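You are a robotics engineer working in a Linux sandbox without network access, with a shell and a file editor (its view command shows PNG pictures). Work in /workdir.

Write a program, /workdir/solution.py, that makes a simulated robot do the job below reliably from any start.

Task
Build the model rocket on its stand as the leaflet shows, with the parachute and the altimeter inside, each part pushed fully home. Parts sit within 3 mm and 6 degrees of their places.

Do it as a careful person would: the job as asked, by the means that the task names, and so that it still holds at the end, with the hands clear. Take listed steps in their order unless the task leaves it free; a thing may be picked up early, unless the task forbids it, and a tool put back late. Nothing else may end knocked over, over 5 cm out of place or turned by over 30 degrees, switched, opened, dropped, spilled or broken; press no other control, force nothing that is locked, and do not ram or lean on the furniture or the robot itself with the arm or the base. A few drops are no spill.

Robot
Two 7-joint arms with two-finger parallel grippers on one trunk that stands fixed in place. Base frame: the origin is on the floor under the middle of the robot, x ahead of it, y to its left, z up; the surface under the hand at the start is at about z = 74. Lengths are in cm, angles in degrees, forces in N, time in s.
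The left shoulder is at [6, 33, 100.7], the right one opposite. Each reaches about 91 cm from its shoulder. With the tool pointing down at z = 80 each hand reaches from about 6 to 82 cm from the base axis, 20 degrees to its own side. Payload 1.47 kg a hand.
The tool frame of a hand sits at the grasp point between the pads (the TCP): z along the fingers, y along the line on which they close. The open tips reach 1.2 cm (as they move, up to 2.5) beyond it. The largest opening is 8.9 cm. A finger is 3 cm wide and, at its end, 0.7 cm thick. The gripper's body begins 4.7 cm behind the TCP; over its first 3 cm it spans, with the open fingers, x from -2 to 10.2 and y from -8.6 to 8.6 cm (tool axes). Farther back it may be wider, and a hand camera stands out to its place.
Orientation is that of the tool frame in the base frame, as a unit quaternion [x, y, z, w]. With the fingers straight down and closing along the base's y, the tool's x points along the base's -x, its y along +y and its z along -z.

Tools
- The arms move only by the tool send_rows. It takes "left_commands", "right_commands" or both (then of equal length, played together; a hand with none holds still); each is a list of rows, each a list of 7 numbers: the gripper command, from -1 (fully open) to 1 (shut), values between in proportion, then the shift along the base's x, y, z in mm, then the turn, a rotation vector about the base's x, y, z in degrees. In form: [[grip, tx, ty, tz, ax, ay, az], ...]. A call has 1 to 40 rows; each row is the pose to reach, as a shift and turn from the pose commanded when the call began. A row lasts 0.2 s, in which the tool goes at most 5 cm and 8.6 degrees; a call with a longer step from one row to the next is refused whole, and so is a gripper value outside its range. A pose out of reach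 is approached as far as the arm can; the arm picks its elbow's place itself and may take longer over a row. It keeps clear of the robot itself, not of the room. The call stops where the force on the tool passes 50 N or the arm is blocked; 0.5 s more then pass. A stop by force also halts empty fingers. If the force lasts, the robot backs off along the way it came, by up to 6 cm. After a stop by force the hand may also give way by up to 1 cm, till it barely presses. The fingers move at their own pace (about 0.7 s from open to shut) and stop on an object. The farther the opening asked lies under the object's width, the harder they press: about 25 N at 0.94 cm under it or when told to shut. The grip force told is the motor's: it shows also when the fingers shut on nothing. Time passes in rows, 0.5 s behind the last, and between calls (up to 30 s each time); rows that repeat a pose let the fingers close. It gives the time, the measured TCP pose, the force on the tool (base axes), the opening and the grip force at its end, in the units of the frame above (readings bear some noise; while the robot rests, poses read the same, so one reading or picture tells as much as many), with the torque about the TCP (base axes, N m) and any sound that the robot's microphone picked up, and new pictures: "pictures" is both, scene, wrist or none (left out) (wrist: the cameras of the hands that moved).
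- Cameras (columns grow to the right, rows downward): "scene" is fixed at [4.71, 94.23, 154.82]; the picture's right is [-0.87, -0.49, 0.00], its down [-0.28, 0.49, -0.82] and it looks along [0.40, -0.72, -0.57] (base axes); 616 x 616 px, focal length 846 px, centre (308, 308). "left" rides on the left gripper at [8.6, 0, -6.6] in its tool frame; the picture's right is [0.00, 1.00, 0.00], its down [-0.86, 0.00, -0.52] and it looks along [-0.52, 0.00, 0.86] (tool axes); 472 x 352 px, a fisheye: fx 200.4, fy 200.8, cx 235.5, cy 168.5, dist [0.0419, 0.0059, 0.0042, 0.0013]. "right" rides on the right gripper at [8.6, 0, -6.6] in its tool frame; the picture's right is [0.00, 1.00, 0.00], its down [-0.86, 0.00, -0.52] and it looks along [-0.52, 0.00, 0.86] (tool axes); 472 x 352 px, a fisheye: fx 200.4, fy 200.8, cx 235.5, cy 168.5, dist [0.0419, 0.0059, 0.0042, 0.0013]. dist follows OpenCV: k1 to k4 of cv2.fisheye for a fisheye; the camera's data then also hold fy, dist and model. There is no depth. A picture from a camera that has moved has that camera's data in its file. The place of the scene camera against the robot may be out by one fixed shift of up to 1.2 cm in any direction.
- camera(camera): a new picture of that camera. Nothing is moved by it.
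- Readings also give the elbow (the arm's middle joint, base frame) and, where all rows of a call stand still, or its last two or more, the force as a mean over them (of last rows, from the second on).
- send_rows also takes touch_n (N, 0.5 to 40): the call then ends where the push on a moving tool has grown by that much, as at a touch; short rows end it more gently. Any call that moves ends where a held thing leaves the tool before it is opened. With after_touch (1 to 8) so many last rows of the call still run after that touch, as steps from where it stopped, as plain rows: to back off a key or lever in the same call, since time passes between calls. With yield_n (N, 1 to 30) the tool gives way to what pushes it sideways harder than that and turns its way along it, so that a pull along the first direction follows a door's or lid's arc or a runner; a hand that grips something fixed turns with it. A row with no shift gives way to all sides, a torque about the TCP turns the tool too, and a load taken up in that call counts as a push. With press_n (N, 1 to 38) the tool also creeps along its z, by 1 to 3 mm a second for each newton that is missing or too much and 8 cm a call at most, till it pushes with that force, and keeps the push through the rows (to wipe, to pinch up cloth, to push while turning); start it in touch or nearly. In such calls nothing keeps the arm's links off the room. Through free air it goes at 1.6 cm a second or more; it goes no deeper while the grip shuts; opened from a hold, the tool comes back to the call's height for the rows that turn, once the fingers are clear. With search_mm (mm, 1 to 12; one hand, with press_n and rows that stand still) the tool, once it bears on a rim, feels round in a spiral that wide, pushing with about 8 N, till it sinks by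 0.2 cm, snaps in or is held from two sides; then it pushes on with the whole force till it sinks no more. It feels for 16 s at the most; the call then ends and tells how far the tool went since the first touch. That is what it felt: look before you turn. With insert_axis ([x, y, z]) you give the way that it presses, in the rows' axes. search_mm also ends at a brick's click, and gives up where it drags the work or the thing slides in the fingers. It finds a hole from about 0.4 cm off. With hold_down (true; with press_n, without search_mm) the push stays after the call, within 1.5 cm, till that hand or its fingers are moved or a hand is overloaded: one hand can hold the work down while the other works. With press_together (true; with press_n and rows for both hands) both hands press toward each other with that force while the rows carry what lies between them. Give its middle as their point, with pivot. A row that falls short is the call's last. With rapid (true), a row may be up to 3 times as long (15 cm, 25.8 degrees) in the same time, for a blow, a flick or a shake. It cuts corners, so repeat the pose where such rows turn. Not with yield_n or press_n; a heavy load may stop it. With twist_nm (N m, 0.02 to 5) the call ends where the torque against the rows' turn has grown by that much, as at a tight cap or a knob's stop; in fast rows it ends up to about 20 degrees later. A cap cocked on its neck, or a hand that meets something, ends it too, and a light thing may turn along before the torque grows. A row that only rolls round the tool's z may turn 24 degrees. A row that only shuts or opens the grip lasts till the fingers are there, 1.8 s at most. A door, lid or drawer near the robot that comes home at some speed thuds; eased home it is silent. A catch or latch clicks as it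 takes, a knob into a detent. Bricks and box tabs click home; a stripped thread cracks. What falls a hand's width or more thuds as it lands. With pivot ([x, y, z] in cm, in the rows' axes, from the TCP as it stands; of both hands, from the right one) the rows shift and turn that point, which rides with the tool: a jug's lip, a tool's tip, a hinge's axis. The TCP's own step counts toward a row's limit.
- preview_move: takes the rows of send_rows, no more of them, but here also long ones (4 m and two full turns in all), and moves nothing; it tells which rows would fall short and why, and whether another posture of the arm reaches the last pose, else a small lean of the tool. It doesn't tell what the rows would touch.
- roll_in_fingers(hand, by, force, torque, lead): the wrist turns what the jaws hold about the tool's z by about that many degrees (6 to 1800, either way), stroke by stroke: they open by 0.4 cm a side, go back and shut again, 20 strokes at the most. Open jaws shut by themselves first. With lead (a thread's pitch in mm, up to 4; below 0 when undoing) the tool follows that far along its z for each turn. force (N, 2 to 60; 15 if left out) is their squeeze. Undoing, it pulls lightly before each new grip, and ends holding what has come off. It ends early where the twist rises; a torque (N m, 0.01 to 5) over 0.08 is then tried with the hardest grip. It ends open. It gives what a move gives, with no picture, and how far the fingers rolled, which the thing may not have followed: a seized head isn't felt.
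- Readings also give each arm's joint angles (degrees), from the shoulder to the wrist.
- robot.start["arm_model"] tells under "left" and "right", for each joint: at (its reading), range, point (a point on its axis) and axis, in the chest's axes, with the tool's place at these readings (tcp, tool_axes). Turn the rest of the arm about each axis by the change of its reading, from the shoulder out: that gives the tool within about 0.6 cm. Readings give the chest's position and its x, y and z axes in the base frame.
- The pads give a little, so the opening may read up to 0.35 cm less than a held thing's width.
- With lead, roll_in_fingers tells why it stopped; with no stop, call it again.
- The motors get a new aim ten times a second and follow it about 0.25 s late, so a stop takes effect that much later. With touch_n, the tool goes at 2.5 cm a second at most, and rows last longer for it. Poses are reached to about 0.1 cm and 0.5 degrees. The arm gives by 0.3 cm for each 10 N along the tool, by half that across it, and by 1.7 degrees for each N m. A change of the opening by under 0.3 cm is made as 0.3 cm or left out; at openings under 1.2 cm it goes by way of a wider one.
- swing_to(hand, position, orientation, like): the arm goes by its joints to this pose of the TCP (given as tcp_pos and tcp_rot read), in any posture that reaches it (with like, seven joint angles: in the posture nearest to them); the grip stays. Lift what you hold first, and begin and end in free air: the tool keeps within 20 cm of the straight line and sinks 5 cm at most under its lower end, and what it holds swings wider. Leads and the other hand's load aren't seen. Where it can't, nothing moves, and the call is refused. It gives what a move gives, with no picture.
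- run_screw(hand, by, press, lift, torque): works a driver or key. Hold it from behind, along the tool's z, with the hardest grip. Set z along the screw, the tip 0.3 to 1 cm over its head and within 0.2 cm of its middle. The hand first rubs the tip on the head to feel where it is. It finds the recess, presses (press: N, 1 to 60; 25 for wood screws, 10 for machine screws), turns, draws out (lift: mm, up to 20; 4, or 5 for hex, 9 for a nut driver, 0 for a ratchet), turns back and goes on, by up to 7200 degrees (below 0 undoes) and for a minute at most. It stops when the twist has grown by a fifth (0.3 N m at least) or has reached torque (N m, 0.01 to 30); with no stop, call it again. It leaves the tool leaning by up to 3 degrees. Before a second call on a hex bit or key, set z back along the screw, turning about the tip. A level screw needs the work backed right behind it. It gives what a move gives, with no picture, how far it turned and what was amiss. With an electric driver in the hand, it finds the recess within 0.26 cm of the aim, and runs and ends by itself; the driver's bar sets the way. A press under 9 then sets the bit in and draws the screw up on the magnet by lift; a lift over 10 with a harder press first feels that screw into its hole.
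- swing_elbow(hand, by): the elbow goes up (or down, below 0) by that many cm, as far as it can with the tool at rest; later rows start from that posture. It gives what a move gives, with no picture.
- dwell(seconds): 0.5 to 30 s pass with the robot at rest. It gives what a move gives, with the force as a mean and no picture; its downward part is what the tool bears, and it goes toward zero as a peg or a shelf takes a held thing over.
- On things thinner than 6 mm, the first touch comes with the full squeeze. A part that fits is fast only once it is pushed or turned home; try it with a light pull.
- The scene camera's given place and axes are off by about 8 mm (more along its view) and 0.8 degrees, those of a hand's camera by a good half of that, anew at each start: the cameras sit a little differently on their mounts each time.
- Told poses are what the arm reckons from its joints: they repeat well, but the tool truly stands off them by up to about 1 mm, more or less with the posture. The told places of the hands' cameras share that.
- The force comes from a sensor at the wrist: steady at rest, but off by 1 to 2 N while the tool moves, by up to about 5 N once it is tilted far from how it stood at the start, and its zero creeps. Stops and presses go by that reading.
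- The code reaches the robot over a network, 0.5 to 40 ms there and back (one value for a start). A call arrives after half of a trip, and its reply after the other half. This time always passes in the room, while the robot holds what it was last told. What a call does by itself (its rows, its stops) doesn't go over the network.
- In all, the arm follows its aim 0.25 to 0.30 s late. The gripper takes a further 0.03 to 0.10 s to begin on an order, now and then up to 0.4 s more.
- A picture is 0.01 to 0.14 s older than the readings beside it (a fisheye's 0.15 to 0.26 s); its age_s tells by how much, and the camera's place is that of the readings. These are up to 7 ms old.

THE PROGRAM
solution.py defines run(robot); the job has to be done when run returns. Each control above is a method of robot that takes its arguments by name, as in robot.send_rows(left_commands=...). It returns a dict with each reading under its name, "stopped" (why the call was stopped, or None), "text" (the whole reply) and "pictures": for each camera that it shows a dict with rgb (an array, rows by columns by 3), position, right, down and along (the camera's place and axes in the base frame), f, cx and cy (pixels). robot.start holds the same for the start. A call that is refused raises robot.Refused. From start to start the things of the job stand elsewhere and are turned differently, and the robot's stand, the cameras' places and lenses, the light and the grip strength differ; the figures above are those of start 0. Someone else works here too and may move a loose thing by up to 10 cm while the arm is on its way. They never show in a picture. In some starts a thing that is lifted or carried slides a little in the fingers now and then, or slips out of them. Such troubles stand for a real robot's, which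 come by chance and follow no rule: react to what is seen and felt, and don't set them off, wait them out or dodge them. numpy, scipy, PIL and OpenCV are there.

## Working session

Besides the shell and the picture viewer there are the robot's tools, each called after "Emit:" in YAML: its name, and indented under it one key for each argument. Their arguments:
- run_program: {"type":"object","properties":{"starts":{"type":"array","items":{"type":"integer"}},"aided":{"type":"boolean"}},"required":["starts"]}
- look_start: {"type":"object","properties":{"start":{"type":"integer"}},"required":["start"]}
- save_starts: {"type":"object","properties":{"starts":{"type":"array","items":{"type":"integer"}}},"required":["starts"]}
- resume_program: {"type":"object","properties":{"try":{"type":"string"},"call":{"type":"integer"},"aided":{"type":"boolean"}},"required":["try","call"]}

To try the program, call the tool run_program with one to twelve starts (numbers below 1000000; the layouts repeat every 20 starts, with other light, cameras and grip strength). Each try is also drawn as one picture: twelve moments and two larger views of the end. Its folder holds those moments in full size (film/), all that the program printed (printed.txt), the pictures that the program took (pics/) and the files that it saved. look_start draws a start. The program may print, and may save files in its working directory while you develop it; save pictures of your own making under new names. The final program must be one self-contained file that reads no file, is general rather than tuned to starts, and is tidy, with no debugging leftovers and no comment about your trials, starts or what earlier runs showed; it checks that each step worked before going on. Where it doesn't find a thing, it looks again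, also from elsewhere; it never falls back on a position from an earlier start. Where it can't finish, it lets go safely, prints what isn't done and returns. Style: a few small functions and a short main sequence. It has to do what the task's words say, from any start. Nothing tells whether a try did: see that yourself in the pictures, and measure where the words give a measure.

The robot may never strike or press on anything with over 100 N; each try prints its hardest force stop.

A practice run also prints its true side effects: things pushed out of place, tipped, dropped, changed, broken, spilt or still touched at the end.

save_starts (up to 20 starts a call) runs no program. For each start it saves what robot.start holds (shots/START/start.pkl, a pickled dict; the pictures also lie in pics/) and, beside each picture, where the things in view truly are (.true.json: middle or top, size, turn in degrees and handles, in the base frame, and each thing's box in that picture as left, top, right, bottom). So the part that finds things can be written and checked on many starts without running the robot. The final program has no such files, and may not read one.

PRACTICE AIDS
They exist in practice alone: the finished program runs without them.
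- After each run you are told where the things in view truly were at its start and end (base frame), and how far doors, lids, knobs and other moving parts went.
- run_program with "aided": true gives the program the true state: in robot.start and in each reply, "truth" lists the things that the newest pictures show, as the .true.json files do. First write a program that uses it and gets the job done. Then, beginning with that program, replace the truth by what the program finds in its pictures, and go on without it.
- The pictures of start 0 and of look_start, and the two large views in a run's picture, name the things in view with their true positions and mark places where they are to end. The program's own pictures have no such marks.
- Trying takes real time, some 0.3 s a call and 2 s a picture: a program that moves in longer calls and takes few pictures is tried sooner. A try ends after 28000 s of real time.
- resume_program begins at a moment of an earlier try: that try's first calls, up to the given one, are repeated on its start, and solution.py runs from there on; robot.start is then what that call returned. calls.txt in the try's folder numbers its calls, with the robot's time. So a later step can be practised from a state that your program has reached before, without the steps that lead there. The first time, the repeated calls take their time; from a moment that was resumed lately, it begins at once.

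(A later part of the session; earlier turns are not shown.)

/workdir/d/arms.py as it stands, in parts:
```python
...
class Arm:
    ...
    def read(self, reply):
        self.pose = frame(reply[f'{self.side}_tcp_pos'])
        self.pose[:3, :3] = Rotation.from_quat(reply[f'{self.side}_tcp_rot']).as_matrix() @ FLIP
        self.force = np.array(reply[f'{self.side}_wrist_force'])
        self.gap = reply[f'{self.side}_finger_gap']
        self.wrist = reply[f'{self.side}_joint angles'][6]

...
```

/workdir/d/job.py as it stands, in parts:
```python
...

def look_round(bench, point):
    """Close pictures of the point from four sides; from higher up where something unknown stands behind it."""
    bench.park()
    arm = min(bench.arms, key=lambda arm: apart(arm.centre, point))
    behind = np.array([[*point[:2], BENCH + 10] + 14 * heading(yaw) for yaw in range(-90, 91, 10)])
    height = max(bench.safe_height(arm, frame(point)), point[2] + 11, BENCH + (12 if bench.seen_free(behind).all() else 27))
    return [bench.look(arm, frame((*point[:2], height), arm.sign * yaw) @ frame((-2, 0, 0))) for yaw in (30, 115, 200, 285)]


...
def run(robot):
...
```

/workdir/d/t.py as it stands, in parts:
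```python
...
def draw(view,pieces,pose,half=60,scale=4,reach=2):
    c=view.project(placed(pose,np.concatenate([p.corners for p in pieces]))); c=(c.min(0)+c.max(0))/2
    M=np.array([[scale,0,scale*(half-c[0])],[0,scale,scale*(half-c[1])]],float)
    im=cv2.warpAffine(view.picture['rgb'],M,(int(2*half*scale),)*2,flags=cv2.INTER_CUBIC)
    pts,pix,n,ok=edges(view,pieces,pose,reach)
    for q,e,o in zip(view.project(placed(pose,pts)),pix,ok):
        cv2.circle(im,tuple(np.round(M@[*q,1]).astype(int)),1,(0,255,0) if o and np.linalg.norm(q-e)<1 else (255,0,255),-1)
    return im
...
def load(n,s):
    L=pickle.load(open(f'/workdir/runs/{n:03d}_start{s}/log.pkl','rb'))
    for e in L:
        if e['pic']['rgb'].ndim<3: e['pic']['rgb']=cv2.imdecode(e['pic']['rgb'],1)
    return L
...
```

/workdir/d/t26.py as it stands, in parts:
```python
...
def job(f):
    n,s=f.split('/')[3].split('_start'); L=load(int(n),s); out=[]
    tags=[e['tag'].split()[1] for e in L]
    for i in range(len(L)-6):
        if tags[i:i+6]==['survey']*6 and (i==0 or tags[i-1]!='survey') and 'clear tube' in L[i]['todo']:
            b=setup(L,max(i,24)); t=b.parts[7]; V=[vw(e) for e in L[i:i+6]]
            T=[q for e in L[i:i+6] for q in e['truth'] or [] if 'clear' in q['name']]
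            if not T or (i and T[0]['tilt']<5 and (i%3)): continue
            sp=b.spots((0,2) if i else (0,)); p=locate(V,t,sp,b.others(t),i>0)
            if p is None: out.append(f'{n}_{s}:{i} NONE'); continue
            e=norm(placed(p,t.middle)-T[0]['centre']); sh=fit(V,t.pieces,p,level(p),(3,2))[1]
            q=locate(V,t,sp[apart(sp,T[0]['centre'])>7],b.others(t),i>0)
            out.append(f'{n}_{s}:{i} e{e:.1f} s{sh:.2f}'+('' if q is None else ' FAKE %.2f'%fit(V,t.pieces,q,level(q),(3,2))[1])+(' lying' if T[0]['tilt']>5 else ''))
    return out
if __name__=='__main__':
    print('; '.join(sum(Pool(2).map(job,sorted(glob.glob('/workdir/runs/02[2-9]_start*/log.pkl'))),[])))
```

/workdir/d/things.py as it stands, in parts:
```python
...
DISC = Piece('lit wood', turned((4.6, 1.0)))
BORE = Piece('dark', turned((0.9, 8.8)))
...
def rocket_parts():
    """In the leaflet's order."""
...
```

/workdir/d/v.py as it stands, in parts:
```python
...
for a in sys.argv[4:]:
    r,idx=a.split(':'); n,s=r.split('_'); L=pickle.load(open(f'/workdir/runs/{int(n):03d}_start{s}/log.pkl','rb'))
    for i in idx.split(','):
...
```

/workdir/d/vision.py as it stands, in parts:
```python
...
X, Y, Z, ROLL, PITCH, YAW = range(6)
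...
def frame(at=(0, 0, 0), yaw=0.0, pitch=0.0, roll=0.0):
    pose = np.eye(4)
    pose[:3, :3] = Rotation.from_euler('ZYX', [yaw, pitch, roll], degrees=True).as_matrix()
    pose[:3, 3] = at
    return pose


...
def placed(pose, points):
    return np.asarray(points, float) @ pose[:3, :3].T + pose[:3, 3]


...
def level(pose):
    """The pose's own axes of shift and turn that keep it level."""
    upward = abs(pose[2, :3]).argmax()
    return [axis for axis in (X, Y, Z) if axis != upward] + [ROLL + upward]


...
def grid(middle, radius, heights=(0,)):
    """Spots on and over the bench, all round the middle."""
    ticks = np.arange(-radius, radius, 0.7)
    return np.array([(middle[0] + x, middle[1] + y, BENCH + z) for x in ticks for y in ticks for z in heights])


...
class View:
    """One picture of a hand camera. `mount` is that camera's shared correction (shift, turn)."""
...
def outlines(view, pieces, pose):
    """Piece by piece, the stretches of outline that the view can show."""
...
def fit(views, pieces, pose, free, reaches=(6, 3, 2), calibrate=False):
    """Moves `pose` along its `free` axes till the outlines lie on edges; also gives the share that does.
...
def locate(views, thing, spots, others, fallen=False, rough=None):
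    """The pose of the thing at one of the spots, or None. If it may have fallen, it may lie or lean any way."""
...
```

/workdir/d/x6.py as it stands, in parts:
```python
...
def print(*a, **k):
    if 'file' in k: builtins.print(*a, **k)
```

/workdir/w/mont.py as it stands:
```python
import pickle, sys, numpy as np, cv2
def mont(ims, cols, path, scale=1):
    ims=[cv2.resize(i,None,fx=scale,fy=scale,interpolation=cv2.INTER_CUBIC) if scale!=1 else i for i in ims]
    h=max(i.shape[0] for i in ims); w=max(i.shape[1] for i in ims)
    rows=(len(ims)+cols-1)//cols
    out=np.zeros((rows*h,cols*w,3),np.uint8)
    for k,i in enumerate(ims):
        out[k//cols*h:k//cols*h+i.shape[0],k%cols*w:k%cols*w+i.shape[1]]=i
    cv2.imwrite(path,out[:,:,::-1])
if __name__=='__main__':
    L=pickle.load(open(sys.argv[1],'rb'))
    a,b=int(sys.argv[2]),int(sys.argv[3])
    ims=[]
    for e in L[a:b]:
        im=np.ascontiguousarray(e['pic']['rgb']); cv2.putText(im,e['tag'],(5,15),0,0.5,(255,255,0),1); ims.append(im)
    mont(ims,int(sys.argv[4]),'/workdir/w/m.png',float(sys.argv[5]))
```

Emit:
run_program:
  starts: [100,101,102,103,104,107,108,109]

```text
start 100: the program ran to its end; ended at 1055 s after 673 calls; force stops 0; side effects: none; picture: runs/031_start100/film.png
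truly, at the start (base frame, cm): rocket fin middle [54.6, 33.1, 77.3], turned -1.0 degrees; rocket fin middle [54.5, 28.6, 77.3], turned -1.0 degrees; rocket fin middle [54.5, 24.1, 77.3], turned -1.0 degrees; white body tube middle [64.9, 8.5, 78.5], turned 90.0 degrees; packed parachute middle [57.6, -4.2, 76.4], turned -96.0 degrees; blue coupler middle [41.5, -1.3, 75.7], turned 0.0 degrees; rocket altimeter middle [59.5, 11.6, 75.7], turned 178.0 degrees; clear payload tube middle [53.8, -16.8, 76.8], turned -74.0 degrees; red nose cone middle [47.5, 15.7, 77.8], turned -16.0 degrees; rocket tail middle [53.1, 4.0, 79.0], turned -90.0 degrees; fin holder middle [54.4, 28.7, 74.9], turned -91.0 degrees; folded teal t-shirt middle [48.8, 54.8, 77.1], turned -89.0 degrees; folded teal t-shirt middle [49.1, 55.2, 75.0], turned -91.0 degrees
truly, at the end (base frame, cm): rocket fin middle [50.4, -0.2, 78.2], turned -120.0 degrees; rocket fin middle [50.4, 8.2, 78.2], turned 120.0 degrees; rocket fin middle [57.7, 4.0, 78.2], turned 0.0 degrees; white body tube middle [52.8, 4.0, 85.3], turned 80.0 degrees; blue coupler middle [52.8, 4.0, 90.3], turned 16.0 degrees; rocket altimeter middle [52.7, 3.9, 92.7], turned 136.0 degrees; clear payload tube middle [52.7, 3.9, 93.8], turned -59.0 degrees; red nose cone middle [52.7, 3.9, 99.2], turned -34.0 degrees; folded teal t-shirt middle [48.8, 54.8, 77.1], turned -89.0 degrees; folded teal t-shirt middle [49.1, 55.2, 75.0], turned -91.0 degrees; fin holder middle [54.4, 28.4, 74.9], turned -90.0 degrees
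Trouble: the fin 3 does not go in
The rocket is built.

start 101: the program ran to its end; ended at 744 s after 472 calls; force stops 0; side effects: none; picture: runs/031_start101/film.png
truly, at the start (base frame, cm): rocket fin middle [45.3, 26.0, 77.3], turned 32.0 degrees; rocket fin middle [47.7, 22.2, 77.3], turned 32.0 degrees; rocket fin middle [50.1, 18.3, 77.3], turned 32.0 degrees; white body tube middle [53.4, -11.0, 78.5], turned 125.0 degrees; packed parachute middle [31.2, -14.8, 76.4], turned 115.0 degrees; blue coupler middle [43.2, -6.1, 75.7], turned 55.0 degrees; rocket altimeter middle [58.7, 22.2, 75.7], turned 157.0 degrees; clear payload tube middle [64.8, -19.7, 76.8], turned -107.0 degrees; red nose cone middle [57.1, 5.5, 77.8], turned -6.0 degrees; fin holder middle [47.6, 22.1, 74.9], turned -58.0 degrees; folded teal t-shirt middle [38.8, 54.8, 77.1], turned -89.0 degrees; rocket tail middle [43.1, 4.0, 79.0], turned -90.0 degrees; folded teal t-shirt middle [39.1, 55.2, 75.0], turned -91.0 degrees; rocket leaflet middle [73.3, 7.8, 87.3], turned -84.0 degrees
truly, at the end (base frame, cm): rocket fin middle [40.4, -0.2, 78.2], turned -120.0 degrees; rocket fin middle [40.4, 8.1, 78.2], turned 120.0 degrees; rocket fin middle [47.6, 4.0, 78.2], turned 0.0 degrees; white body tube middle [42.8, 3.9, 85.3], turned 138.0 degrees; blue coupler middle [42.8, 3.9, 90.3], turned 76.0 degrees; rocket altimeter middle [42.8, 3.9, 92.7], turned 127.0 degrees; clear payload tube middle [42.8, 3.8, 93.8], turned -76.0 degrees; red nose cone middle [42.8, 3.8, 99.2], turned 0.0 degrees; folded teal t-shirt middle [38.8, 54.8, 77.1], turned -89.0 degrees; folded teal t-shirt middle [39.1, 55.2, 75.0], turned -91.0 degrees
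The rocket is built.

start 102: the program ran to its end; ended at 705 s after 463 calls; force stops 0; side effects: none; picture: runs/031_start102/film.png
truly, at the start (base frame, cm): rocket fin middle [40.3, 19.7, 77.3], turned 3.0 degrees; rocket fin middle [40.5, 15.2, 77.3], turned 3.0 degrees; rocket fin middle [40.8, 10.7, 77.3], turned 3.0 degrees; white body tube middle [53.8, 17.0, 78.5], turned 5.0 degrees; packed parachute middle [23.7, -2.2, 76.4], turned 126.0 degrees; blue coupler middle [54.9, -11.3, 75.7], turned -21.0 degrees; rocket altimeter middle [45.5, 27.3, 75.7], turned -119.0 degrees; clear payload tube middle [55.9, 7.3, 76.8], turned 168.0 degrees; red nose cone middle [29.2, 21.5, 77.8], turned -5.0 degrees; rocket tail middle [43.1, -1.0, 79.0], turned -90.0 degrees; rocket leaflet middle [74.0, 0.8, 87.3], turned -95.0 degrees; folded teal t-shirt middle [38.8, 49.8, 77.1], turned -89.0 degrees; folded teal t-shirt middle [39.1, 50.2, 75.0], turned -91.0 degrees; fin holder middle [40.4, 15.2, 74.9], turned -87.0 degrees
truly, at the end (base frame, cm): rocket fin middle [40.4, -5.2, 78.2], turned -120.0 degrees; rocket fin middle [40.3, 3.2, 78.2], turned 120.0 degrees; rocket fin middle [47.6, -0.9, 78.2], turned 0.0 degrees; white body tube middle [42.7, -0.9, 85.3], turned -15.0 degrees; blue coupler middle [42.8, -0.8, 90.3], turned -14.0 degrees; rocket altimeter middle [42.7, -0.9, 92.7], turned -163.0 degrees; clear payload tube middle [42.8, -0.8, 93.8], turned 150.0 degrees; red nose cone middle [42.7, -0.8, 99.2], turned -50.0 degrees; folded teal t-shirt middle [38.8, 49.8, 77.1], turned -89.0 degrees; folded teal t-shirt middle [39.1, 50.2, 75.0], turned -91.0 degrees
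The rocket is built.

start 103: the program ran to its end; ended at 873 s after 553 calls; force stops 0; side effects: none; picture: runs/031_start103/film.png
truly, at the start (base frame, cm): rocket fin middle [35.1, 16.4, 77.3], turned 9.0 degrees; rocket fin middle [35.8, 12.0, 77.3], turned 9.0 degrees; rocket fin middle [36.6, 7.5, 77.3], turned 9.0 degrees; white body tube middle [43.3, -23.3, 78.5], turned 64.0 degrees; packed parachute middle [32.5, -7.4, 76.4], turned -129.0 degrees; blue coupler middle [55.9, -20.2, 75.7], turned -139.0 degrees; rocket altimeter middle [61.1, -12.0, 75.7], turned 79.0 degrees; clear payload tube middle [32.9, -17.8, 76.8], turned -108.0 degrees; red nose cone middle [59.6, 6.6, 77.8], turned 17.0 degrees; fin holder middle [35.7, 12.0, 74.9], turned -81.0 degrees; rocket tail middle [48.1, -11.0, 79.0], turned -90.0 degrees; folded teal t-shirt middle [43.8, 39.8, 77.1], turned -89.0 degrees; folded teal t-shirt middle [44.1, 40.2, 75.0], turned -91.0 degrees
truly, at the end (base frame, cm): rocket fin middle [45.3, -15.1, 78.2], turned -120.0 degrees; rocket fin middle [45.4, -6.8, 78.2], turned 120.0 degrees; rocket fin middle [52.6, -11.0, 78.2], turned 0.0 degrees; white body tube middle [47.8, -11.0, 85.3], turned 81.0 degrees; blue coupler middle [47.7, -10.9, 90.3], turned -130.0 degrees; rocket altimeter middle [47.7, -10.9, 92.7], turned 59.0 degrees; clear payload tube middle [47.7, -10.9, 93.8], turned -94.0 degrees; red nose cone middle [47.7, -10.9, 99.2], turned 1.0 degrees; folded teal t-shirt middle [43.8, 39.8, 77.1], turned -89.0 degrees; folded teal t-shirt middle [44.1, 40.2, 75.0], turned -91.0 degrees
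Trouble: the fin 1 slipped out of the fingers
The rocket is built.

start 104: the program ran to its end; ended at 847 s after 529 calls; force stops 0; side effects: none; picture: runs/031_start104/film.png
truly, at the start (base frame, cm): rocket fin middle [48.1, 17.7, 77.3], turned -27.0 degrees; rocket fin middle [46.0, 13.7, 77.3], turned -27.0 degrees; rocket fin middle [44.0, 9.6, 77.3], turned -27.0 degrees; white body tube middle [38.9, -38.7, 78.5], turned -8.0 degrees; packed parachute middle [53.6, -22.1, 76.4], turned 65.0 degrees; blue coupler middle [28.0, -22.6, 75.7], turned -114.0 degrees; rocket altimeter middle [48.7, -11.0, 75.7], turned 152.0 degrees; clear payload tube middle [30.5, -5.1, 76.8], turned 70.0 degrees; red nose cone middle [56.4, -5.9, 77.8], turned 44.0 degrees; fin holder middle [45.9, 13.7, 74.9], turned -117.0 degrees; rocket tail middle [43.1, -6.0, 79.0], turned -90.0 degrees; folded teal t-shirt middle [38.8, 44.8, 77.1], turned -89.0 degrees; folded teal t-shirt middle [39.1, 45.2, 75.0], turned -91.0 degrees
truly, at the end (base frame, cm): rocket fin middle [40.4, -10.2, 78.2], turned -120.0 degrees; rocket fin middle [40.3, -1.9, 78.2], turned 120.0 degrees; rocket fin middle [47.6, -6.0, 78.2], turned 0.0 degrees; white body tube middle [42.8, -6.0, 85.3], turned 37.0 degrees; blue coupler middle [42.8, -6.1, 90.3], turned -78.0 degrees; rocket altimeter middle [42.8, -6.0, 92.7], turned 159.0 degrees; clear payload tube middle [42.7, -6.1, 93.8], turned 53.0 degrees; red nose cone middle [42.7, -6.1, 99.2], turned 53.0 degrees; folded teal t-shirt middle [38.8, 44.8, 77.1], turned -89.0 degrees; folded teal t-shirt middle [39.1, 45.2, 75.0], turned -91.0 degrees
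Trouble: the clear tube is not where it was
The rocket is built.

start 107: the program ran to its end; ended at 1022 s after 630 calls; force stops 0; side effects: none; picture: runs/031_start107/film.png
truly, at the start (base frame, cm): rocket fin middle [28.9, 8.3, 77.3], turned 2.0 degrees; rocket fin middle [29.0, 3.8, 77.3], turned 2.0 degrees; rocket fin middle [29.1, -0.7, 77.3], turned 2.0 degrees; white body tube middle [44.2, -34.5, 78.5], turned 120.0 degrees; packed parachute middle [31.1, -10.0, 76.4], turned 28.0 degrees; blue coupler middle [49.8, -13.4, 75.7], turned -159.0 degrees; rocket altimeter middle [56.7, 22.3, 75.7], turned 112.0 degrees; clear payload tube middle [28.5, -30.5, 76.8], turned -78.0 degrees; red nose cone middle [44.0, 6.7, 77.8], turned -174.0 degrees; rocket tail middle [43.1, -11.0, 79.0], turned -90.0 degrees; fin holder middle [28.9, 3.8, 74.9], turned -88.0 degrees; rocket leaflet middle [70.3, -10.5, 87.3], turned -83.0 degrees; folded teal t-shirt middle [38.8, 39.8, 77.1], turned -89.0 degrees; folded teal t-shirt middle [39.1, 40.2, 75.0], turned -91.0 degrees
truly, at the end (base frame, cm): rocket fin middle [40.3, -15.2, 78.2], turned -121.0 degrees; rocket fin middle [40.4, -6.8, 78.2], turned 119.0 degrees; rocket fin middle [47.6, -11.1, 78.2], turned -1.0 degrees; white body tube middle [42.8, -11.1, 85.3], turned 150.0 degrees; blue coupler middle [42.8, -11.1, 90.3], turned 7.0 degrees; rocket altimeter middle [42.8, -11.1, 92.7], turned -6.0 degrees; clear payload tube middle [42.7, -11.1, 93.8], turned -33.0 degrees; red nose cone middle [42.7, -11.1, 99.2], turned 179.0 degrees; folded teal t-shirt middle [38.8, 39.8, 77.1], turned -89.0 degrees; folded teal t-shirt middle [39.1, 40.2, 75.0], turned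 -91.0 degrees
Trouble: the altimeter is not where it was
Trouble: the altimeter slipped out of the fingers
The rocket is built.

start 108: the program ran to its end; ended at 1948 s after 1284 calls; force stops 0; side effects: none; picture: runs/031_start108/film.png
truly, at the start (base frame, cm): rocket fin middle [31.8, 21.7, 77.3], turned -9.0 degrees; rocket fin middle [31.0, 17.3, 77.3], turned -9.0 degrees; rocket fin middle [30.3, 12.8, 77.3], turned -9.0 degrees; white body tube middle [25.8, -8.4, 78.5], turned -178.0 degrees; packed parachute middle [36.1, -32.5, 76.4], turned -166.0 degrees; blue coupler middle [41.4, -21.7, 75.7], turned 154.0 degrees; rocket altimeter middle [47.7, 6.5, 75.7], turned -92.0 degrees; clear payload tube middle [59.4, -15.4, 76.8], turned 24.0 degrees; red nose cone middle [61.0, 18.4, 77.8], turned 44.0 degrees; fin holder middle [30.9, 17.3, 74.9], turned -99.0 degrees; rocket tail middle [43.1, -1.0, 79.0], turned -90.0 degrees; folded teal t-shirt middle [38.8, 49.8, 77.1], turned -89.0 degrees; folded teal t-shirt middle [39.1, 50.2, 75.0], turned -91.0 degrees
truly, at the end (base frame, cm): rocket fin middle [40.6, -5.2, 78.2], turned -118.0 degrees; rocket fin middle [40.3, 3.1, 78.2], turned 122.0 degrees; rocket fin middle [47.7, -0.8, 78.2], turned 2.0 degrees; white body tube middle [42.9, -0.9, 85.3], turned -159.0 degrees; blue coupler middle [42.9, -0.9, 90.4], turned -57.0 degrees; rocket altimeter middle [35.3, -13.6, 75.7], turned -106.0 degrees; clear payload tube middle [59.4, -15.4, 76.8], turned 24.0 degrees; red nose cone middle [61.0, 18.4, 77.8], turned 44.0 degrees; folded teal t-shirt middle [38.8, 49.8, 77.1], turned -89.0 degrees; folded teal t-shirt middle [39.1, 50.2, 75.0], turned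 -91.0 degrees
Trouble: the coupler slipped out of the fingers
Trouble: the altimeter does not go in
Trouble: the altimeter does not go in
Trouble: the altimeter does not go in
Trouble: the altimeter does not go in
Trouble: the altimeter does not go in
Trouble: the altimeter does not go in
Not fitted: altimeter, clear tube, nose cone

start 109: the program ran to its end; ended at 744 s after 474 calls; force stops 0; side effects: none; picture: runs/031_start109/film.png
truly, at the start (base frame, cm): rocket fin middle [37.8, 19.6, 77.3], turned 12.0 degrees; rocket fin middle [38.8, 15.2, 77.3], turned 12.0 degrees; rocket fin middle [39.7, 10.8, 77.3], turned 12.0 degrees; white body tube middle [33.1, -4.8, 78.5], turned 40.0 degrees; packed parachute middle [24.6, 1.7, 76.4], turned -36.0 degrees; blue coupler middle [43.1, -20.4, 75.7], turned 92.0 degrees; rocket altimeter middle [47.4, 28.9, 75.7], turned -16.0 degrees; clear payload tube middle [51.3, -19.3, 76.8], turned 51.0 degrees; red nose cone middle [52.3, 13.9, 77.8], turned -33.0 degrees; rocket tail middle [43.1, -1.0, 79.0], turned -90.0 degrees; fin holder middle [38.7, 15.2, 74.9], turned -78.0 degrees; folded teal t-shirt middle [38.8, 49.8, 77.1], turned -89.0 degrees; rocket leaflet middle [69.1, 7.8, 87.3], turned -86.0 degrees; folded teal t-shirt middle [39.1, 50.2, 75.0], turned -91.0 degrees
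truly, at the end (base frame, cm): rocket fin middle [40.4, -5.2, 78.2], turned -119.0 degrees; rocket fin middle [40.3, 3.1, 78.2], turned 121.0 degrees; rocket fin middle [47.7, -1.0, 78.2], turned 1.0 degrees; white body tube middle [42.8, -1.1, 85.3], turned 51.0 degrees; blue coupler middle [42.8, -1.1, 90.3], turned 116.0 degrees; rocket altimeter middle [42.8, -1.1, 92.7], turned -47.0 degrees; clear payload tube middle [42.8, -1.1, 93.8], turned 69.0 degrees; red nose cone middle [42.8, -1.0, 99.2], turned -33.0 degrees; folded teal t-shirt middle [38.8, 49.8, 77.1], turned -89.0 degrees; folded teal t-shirt middle [39.1, 50.2, 75.0], turned -91.0 degrees
The rocket is built.
```

```bash
cd /workdir; ls runs/031_start108 runs/031_start108/pics | head -20; ls runs/031_start108/pics/*.png | wc -l; grep -c . runs/031_start108/calls.txt; grep camera runs/031_start108/calls.txt | awk '{printf "%s ", $1}' | cut -c1-700
```

```text
runs/031_start108:
calls.txt
film
film.png
pics
printed.txt
solution.py

runs/031_start108/pics:
000_left.json
000_left.png
000_right.json
000_right.png
000_scene.json
000_scene.png
008_left.json
008_left.png
012_left.json
012_left.png
017_left.json
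129
1284
7 10 14 19 22 26 31 34 37 40 43 46 49 54 57 60 63 66 69 72 77 80 83 86 92 95 109 112 118 148 151 158 161 168 197 200 206 209 215 244 247 254 257 267 287 290 296 299 307 324 327 333 336 344 347 352 355 359 364 367 371 376 379 382 385 392 395 407 410 421 436 439 445 448 456 504 562 565 569 574 577 581 587 590 598 646 703 706 710 715 718 722 728 731 739 791 841 844 848 853 856 860 866 869 877 931 985 988 992 997 1000 1004 1010 1013 1021 1079 1143 1146 1150 1155 1158 1162 1168 1171 1179 1227 
```

View /workdir/runs/031_start108/film.png

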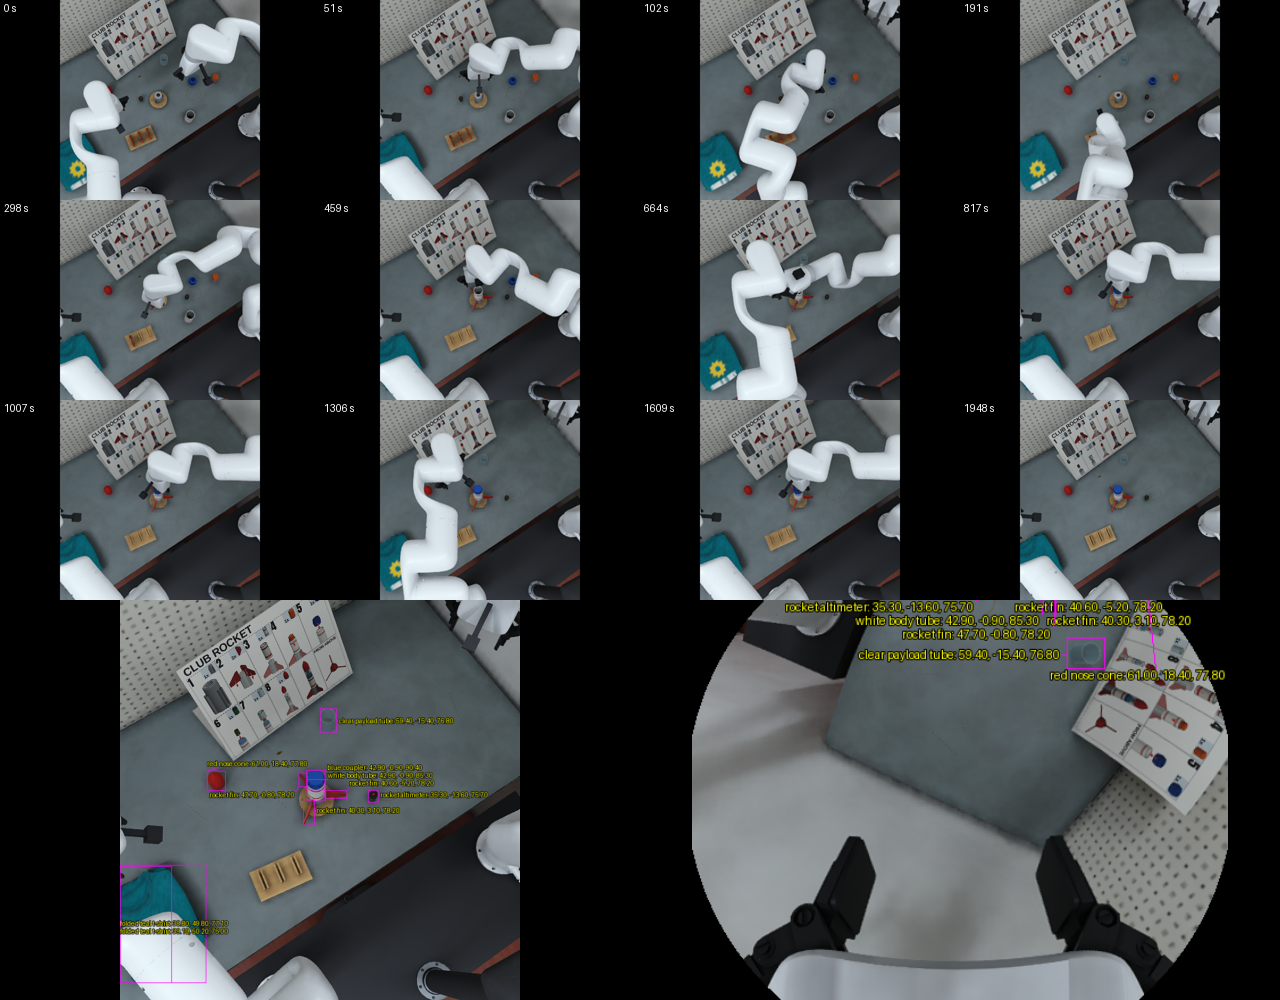

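```bash
cd /workdir; cat > d/p.py <<'E'
# usage: p.py run_start scale cols crop|full call,call,...
import sys,glob,cv2,numpy as np
sys.path.insert(0,'/workdir/w')
from mont import mont
n,s=sys.argv[1].split('_'); d=f'/workdir/runs/{int(n):03d}_start{s}'; ims=[]
for c in sys.argv[5].split(','):
    f=glob.glob(f'{d}/pics/{int(c)+1:03d}_*.png')+glob.glob(f'{d}/pics/{int(c):03d}_*.png')+glob.glob(f'{d}/pics/{int(c)+2:03d}_*.png')
    im=cv2.imread(f[0])[...,::-1]
    if sys.argv[4]=='crop': im=im[60:290,126:346]
    im=cv2.resize(np.ascontiguousarray(im),None,fx=float(sys.argv[2]),fy=float(sys.argv[2]),interpolation=cv2.INTER_CUBIC); cv2.putText(im,f[0].split('/')[-1],(5,15),0,0.5,(255,255,0),1); ims.append(im)
mont(ims,int(sys.argv[3]),'/workdir/w/m.png')
E
ls runs/031_start108/pics/*.png | sed 's/.*\///; s/.png//' | sed -n 53,78p | tr '\n' ' '; cat runs/031_start108/pics/008_left.json | head -c 700
```

```text
178_left 181_left 189_right 192_right 200_right 232_right 235_right 242_left 245_left 251_left 283_left 286_left 293_right 297_right 307_right 328_right 332_right 338_right 341_right 350_right 368_right 371_right 377_right 380_right 389_right 392_right {"position": [29.68, 26.09, 114.45], "right": [-0.3402, 0.9403, -0.002], "down": [0.8001, 0.2907, 0.5247], "along": [0.494, 0.1769, -0.8513], "f": 200.4, "cx": 235.5, "cy": 168.5, "fy": 200.8, "dist": [0.0419, 0.0059, 0.0042, 0.0013], "model": "fisheye", "age_s": 0.164}
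```

```bash
cd /workdir; cat > d/p.py <<'E'
# usage: p.py run_start scale cols crop|full call,call,...
import sys,glob,cv2,json,numpy as np
def pictures(run):
    n,s=run.split('_'); d=f'/workdir/runs/{int(n):03d}_start{s}'
    calls=[int(l.split()[0]) for l in open(d+'/calls.txt') if 'camera' in l]
    files=sorted([f for f in glob.glob(d+'/pics/*.png') if not f.split('/')[-1].startswith('000_')],key=lambda f:int(f.split('/')[-1].split('_')[0]))
    assert len(calls)==len(files),(len(calls),len(files))
    return {c:{**json.load(open(f[:-3]+'json')),'rgb':cv2.imread(f)[...,::-1].copy(),'side':f.split('_')[-1][:-4]} for c,f in zip(calls,files)}
if __name__=='__main__':
    sys.path.insert(0,'/workdir/w')
    from mont import mont
    P=pictures(sys.argv[1]); ims=[]
    for c in sys.argv[5].split(','):
        im=P[int(c)]['rgb']
        if sys.argv[4]=='crop': im=im[60:290,126:346]
        im=cv2.resize(np.ascontiguousarray(im),None,fx=float(sys.argv[2]),fy=float(sys.argv[2]),interpolation=cv2.INTER_CUBIC); cv2.putText(im,c,(5,15),0,0.5,(255,255,0),1); ims.append(im)
    mont(ims,int(sys.argv[3]),'/workdir/w/m.png')
E
python3 d/p.py 31_108 1.6 5 crop 376,379,382,385,392,395,407,410,421,436
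```

```text
(no output)
```

View /workdir/w/m.png

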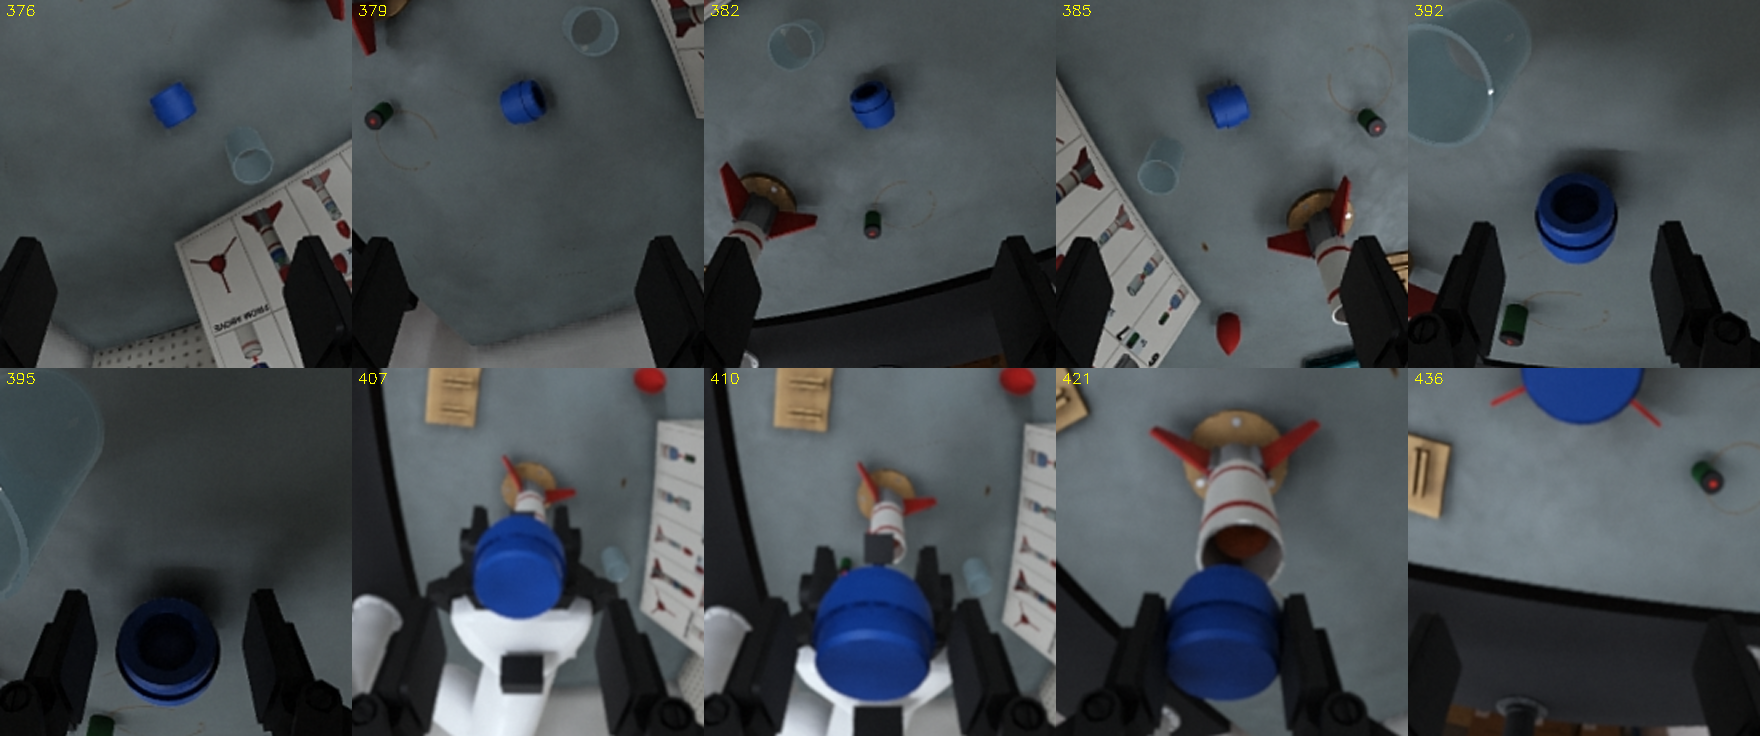

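```bash
cd /workdir; cat > d/t27.py <<'E'
exec(open('/workdir/d/t.py').read())
sys.path.insert(0,'/workdir/d'); from p import pictures
P=pictures('31_108'); M={'left':np.zeros(6),'right':np.zeros(6)}
V={c:View(p,M[p['side']]) for c,p in P.items() if c<460}
for cs in ([31,34,37,40,43,46,49],[54,57,60,63,66,69,72]):
    views=[V[c] for c in cs]; pose,_=fit(views,[DISC],frame((42.8,-1,74)),[X,Y],(16,8),calibrate=True); pose,sh=fit(views,[DISC,BORE],pose,[X,Y],calibrate=True); print(sh,pose[:3,3])
t=rocket_parts()[5]
if __name__=='__main__':
    rough=locate([V[c] for c in (352,355,359,364,367,371)],t,grid((50,-22),12,(0,2)),[],True); m=placed(rough,t.middle); print('rough',m,rough[:3,2])
    views=[V[c] for c in (376,379,382,385)]
    p=locate(views,t,grid(m,4,(0,2)),[],True,rough); print(placed(p,t.middle),p[:3,2])
    q=p@frame(t.middle)@frame(roll=180)@frame(-t.middle); ims=[]
    for a in (p,q):
        a,sh=fit(views,t.pieces,a,level(a),(7,3,2)); print(a[:3,2],sh,[fit(views,[pc],a,[YAW],(2,))[1] for pc in t.pieces])
        ims+=[draw(v,t.pieces,a,25,7) for v in views]
    mont(ims,4,'/workdir/w/m.png')
E
python3 -W ignore d/t27.py
```

```text
0.9133099824868651 [42.76 -1.15 74.  ]
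0.9071986123156982 [42.74 -0.94 74.  ]
      guess coupler [ 50.59 -19.82  76.29] [-0.17  0.62  0.77] vote 0.82 share 0.44 0.46 False
      guess coupler [ 50.64 -19.98  76.03] [0.97 0.02 0.24] vote 0.80 share 0.70 0.82 False
      guess coupler [ 50.62 -19.95  76.15] [0.02 1.   0.  ] vote 0.78 share 0.54 0.56 False
      guess coupler [ 50.66 -19.99  75.73] [ 0. -0. -1.] vote 0.78 share 0.58 0.63 False
      guess coupler [ 50.64 -19.98  76.02] [0.97 0.02 0.24] vote 0.78 share 0.71 0.83 False
      guess coupler [ 50.65 -19.98  76.  ] [-0.98 -0.02 -0.22] vote 0.74 share 0.65 0.76 False
      guess coupler [ 50.63 -20.04  75.98] [-0.16 -0.75  0.64] vote 0.73 share 0.45 0.54 False
      guess coupler [ 50.68 -20.02  76.38] [ 0.45 -0.45  0.77] vote 0.73 share 0.45 0.48 False
      guess coupler [ 50.59 -19.99  76.17] [-0.13 -0.76  0.64] vote 0.71 share 0.47 0.55 False
      guess coupler [ 50.61 -19.96  76.15] [-0.03 -1.    0.  ] vote 0.71 share 0.62 0.64 False
rough [ 50.64 -19.98  76.02] [0.97 0.02 0.24]
      guess coupler [ 50.55 -19.93  76.02] [ 0.3  -0.01 -0.95] vote 0.83 share 0.61 0.72 False
      guess coupler [ 50.61 -19.89  76.15] [-0.05  1.    0.  ] vote 0.80 share 0.62 0.62 False
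      guess coupler [ 50.62 -20.    76.03] [-0.25 -0.71  0.65] vote 0.80 share 0.42 0.50 False
      guess coupler [ 50.64 -19.92  76.24] [0.96 0.02 0.27] vote 0.79 share 0.78 0.91 False
      guess coupler [ 50.59 -19.95  76.18] [-0.45 -0.45  0.77] vote 0.78 share 0.44 0.45 False
      guess coupler [ 50.66 -19.81  75.86] [-0.04  0.86  0.51] vote 0.78 share 0.49 0.58 False
      guess coupler [ 50.57 -19.89  76.24] [-0.62  0.17  0.77] vote 0.77 share 0.43 0.51 False
      guess coupler [ 50.65 -19.92  76.14] [-0.98 -0.   -0.22] vote 0.77 share 0.80 0.94 False
      guess coupler [ 50.63 -19.92  76.24] [0.96 0.02 0.27] vote 0.77 share 0.79 0.92 False
      guess coupler [ 50.61 -19.88  76.15] [ 0.05 -1.    0.  ] vote 0.77 share 0.59 0.62 False
      guess coupler [ 50.62 -19.94  76.  ] [0.97 0.02 0.24] vote 0.40 share 0.88 0.92 False
[ 50.65 -19.92  76.14] [-0.98 -0.   -0.22]
[-0.98 -0.   -0.22] 0.9358490566037736 [np.float64(0.9134199134199135), np.float64(0.3548387096774194), np.float64(0.125)]
[0.97 0.02 0.22] 0.8838709677419355 [np.float64(0.8961038961038961), np.float64(0.3709677419354839), np.float64(0.43209876543209874)]
```

View /workdir/w/m.png

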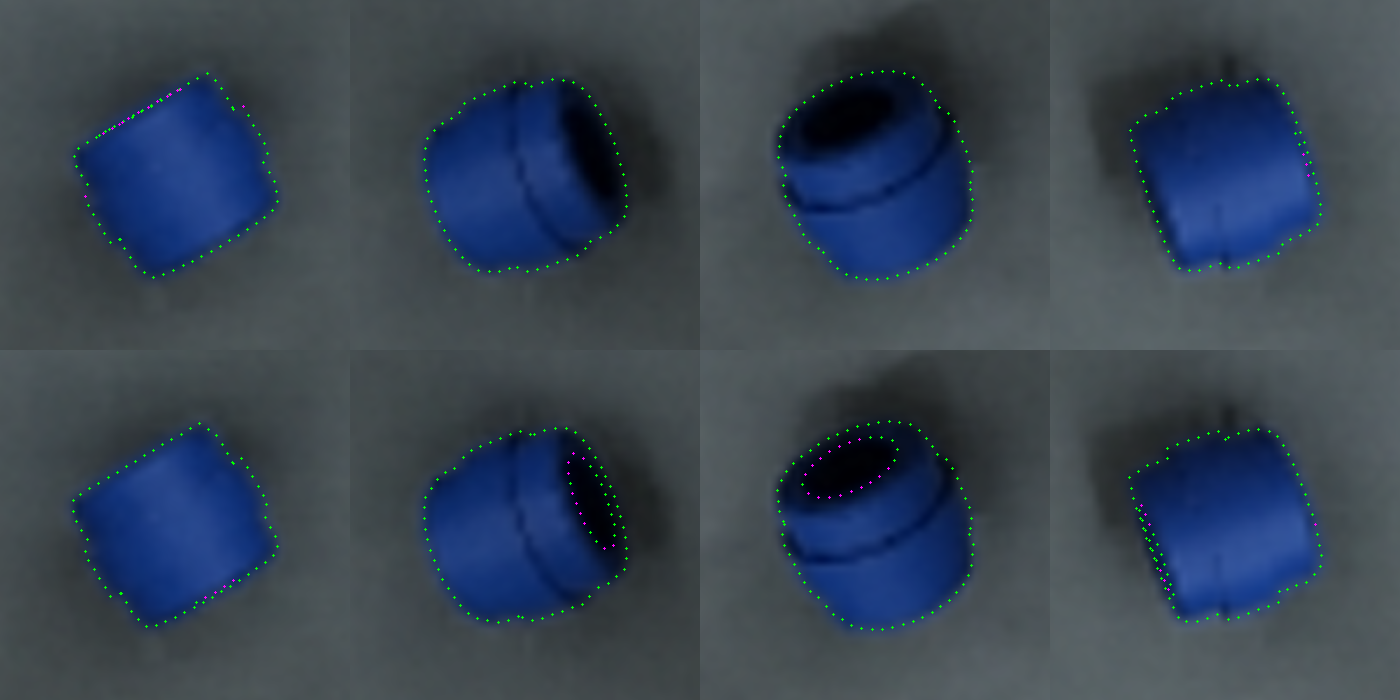

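```bash
cd /workdir; cat > d/t28.py <<'E'
exec(open('/workdir/d/t27.py').read().replace("__name__=='__main__'","0"))
note=lambda *a:0
def sup(views,t,pose):
    out=[]
    for p in (pose,pose@frame(t.middle,roll=180)@frame(-t.middle)):
        p,sh=fit(views,t.pieces,p,[X,Y,Z],(5,3,2)); n=sum(len(o[1]) for v in views for o in outlines(v,t.pieces,p)); out.append(round((sh-.25)*n))
    return out
parts={t.name:t for t in rocket_parts()}
t=parts['coupler']; views=[V[c] for c in (376,379,382,385)]
p=locate(views,t,grid((50.6,-20),4,(0,2)),[],True); print('108 lying (wrong first)',p[:3,2],sup(views,t,p))
print('108 seated upside down',sup([V[436],V[439]],t,frame((42.75,-0.95,88.6))))
ims=[]; S={}
for f in sorted(glob.glob('/workdir/runs/02[2-9]_start*/log.pkl')):
    n,s=f.split('/')[3].split('_start'); L=load(int(n),s); tags=[e['tag'].split()[1] for e in L]
    for i in range(24,len(L)-4):
        name=L[i]['todo'][0]
        if name not in('coupler','altimeter','parachute'): continue
        t=parts[name]
        if tags[i:i+4]==['look_round']*4 and tags[i+4]=='take' and L[i+4]['poses'].get(name) is not None:
            views=[vw(e) for e in L[i:i+4]]; p=L[i+4]['poses'][name]
            print(f'{n}_{s}:{i}',name,p[:3,2],sup(views,t,p))
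            im=np.vstack([np.hstack([draw(v,t.pieces,p,25,3) for v in views[k:k+2]]) for k in (0,2)]); cv2.putText(im,f'{n}_{s}:{i}',(5,15),0,.5,(255,255,0)); ims.append(im)
        if tags[i:i+2]==['seated']*2 and name not in L[i+2]['todo']:
            S.setdefault(name,[]).append(-np.diff(sup([vw(e) for e in L[i:i+2]],t,L[i]['poses'][name]))[0])
for k in S: print('seated',k,sorted(map(int,S[k])))
mont(ims,6,'/workdir/w/m.png')
E
python3 -W ignore d/t28.py
```

```text
0.9133099824868651 [42.76 -1.15 74.  ]
0.9071986123156982 [42.74 -0.94 74.  ]
108 lying (wrong first) [-0.97 -0.   -0.22] [180, 200]
108 seated upside down [60, 109]
022_2:53 parachute [0. 0. 1.] [160, 161]
024_8:129 coupler [0. 0. 1.] [434, 294]
025_12:105 parachute [ 0.77 -0.25  0.59] [175, 157]
025_12:124 coupler [0. 0. 1.] [420, 284]
026_11:70 parachute [ 0.63 -0.78  0.  ] [141, 131]
026_11:91 coupler [0. 0. 1.] [276, 170]
026_11:114 altimeter [-0.43 -0.91  0.  ] [150, 32]
028_32:65 altimeter [0. 0. 1.] [138, 63]
029_34:82 coupler [0. 0. 1.] [316, 204]
029_39:61 coupler [ 0. -0. -1.] [282, 411]
029_39:75 coupler [ 0. -0. -1.] [278, 411]
029_39:89 coupler [ 0. -0. -1.] [279, 234]
seated parachute [-24, -10, -9, -7, -6, -5, -5, -4, -3, -2, -1, -1, 0, 0, 0, 2, 2, 3, 6, 7, 8, 8]
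seated coupler [66, 70, 73, 73, 74, 75, 76, 77, 78, 80, 81, 85, 86, 86, 87, 88, 90, 91, 96, 98, 104, 110]
seated altimeter [71, 76, 87, 88, 88, 94, 95, 97, 98, 101, 101, 101, 103, 103, 104, 105, 106, 107, 108, 110, 110]
```

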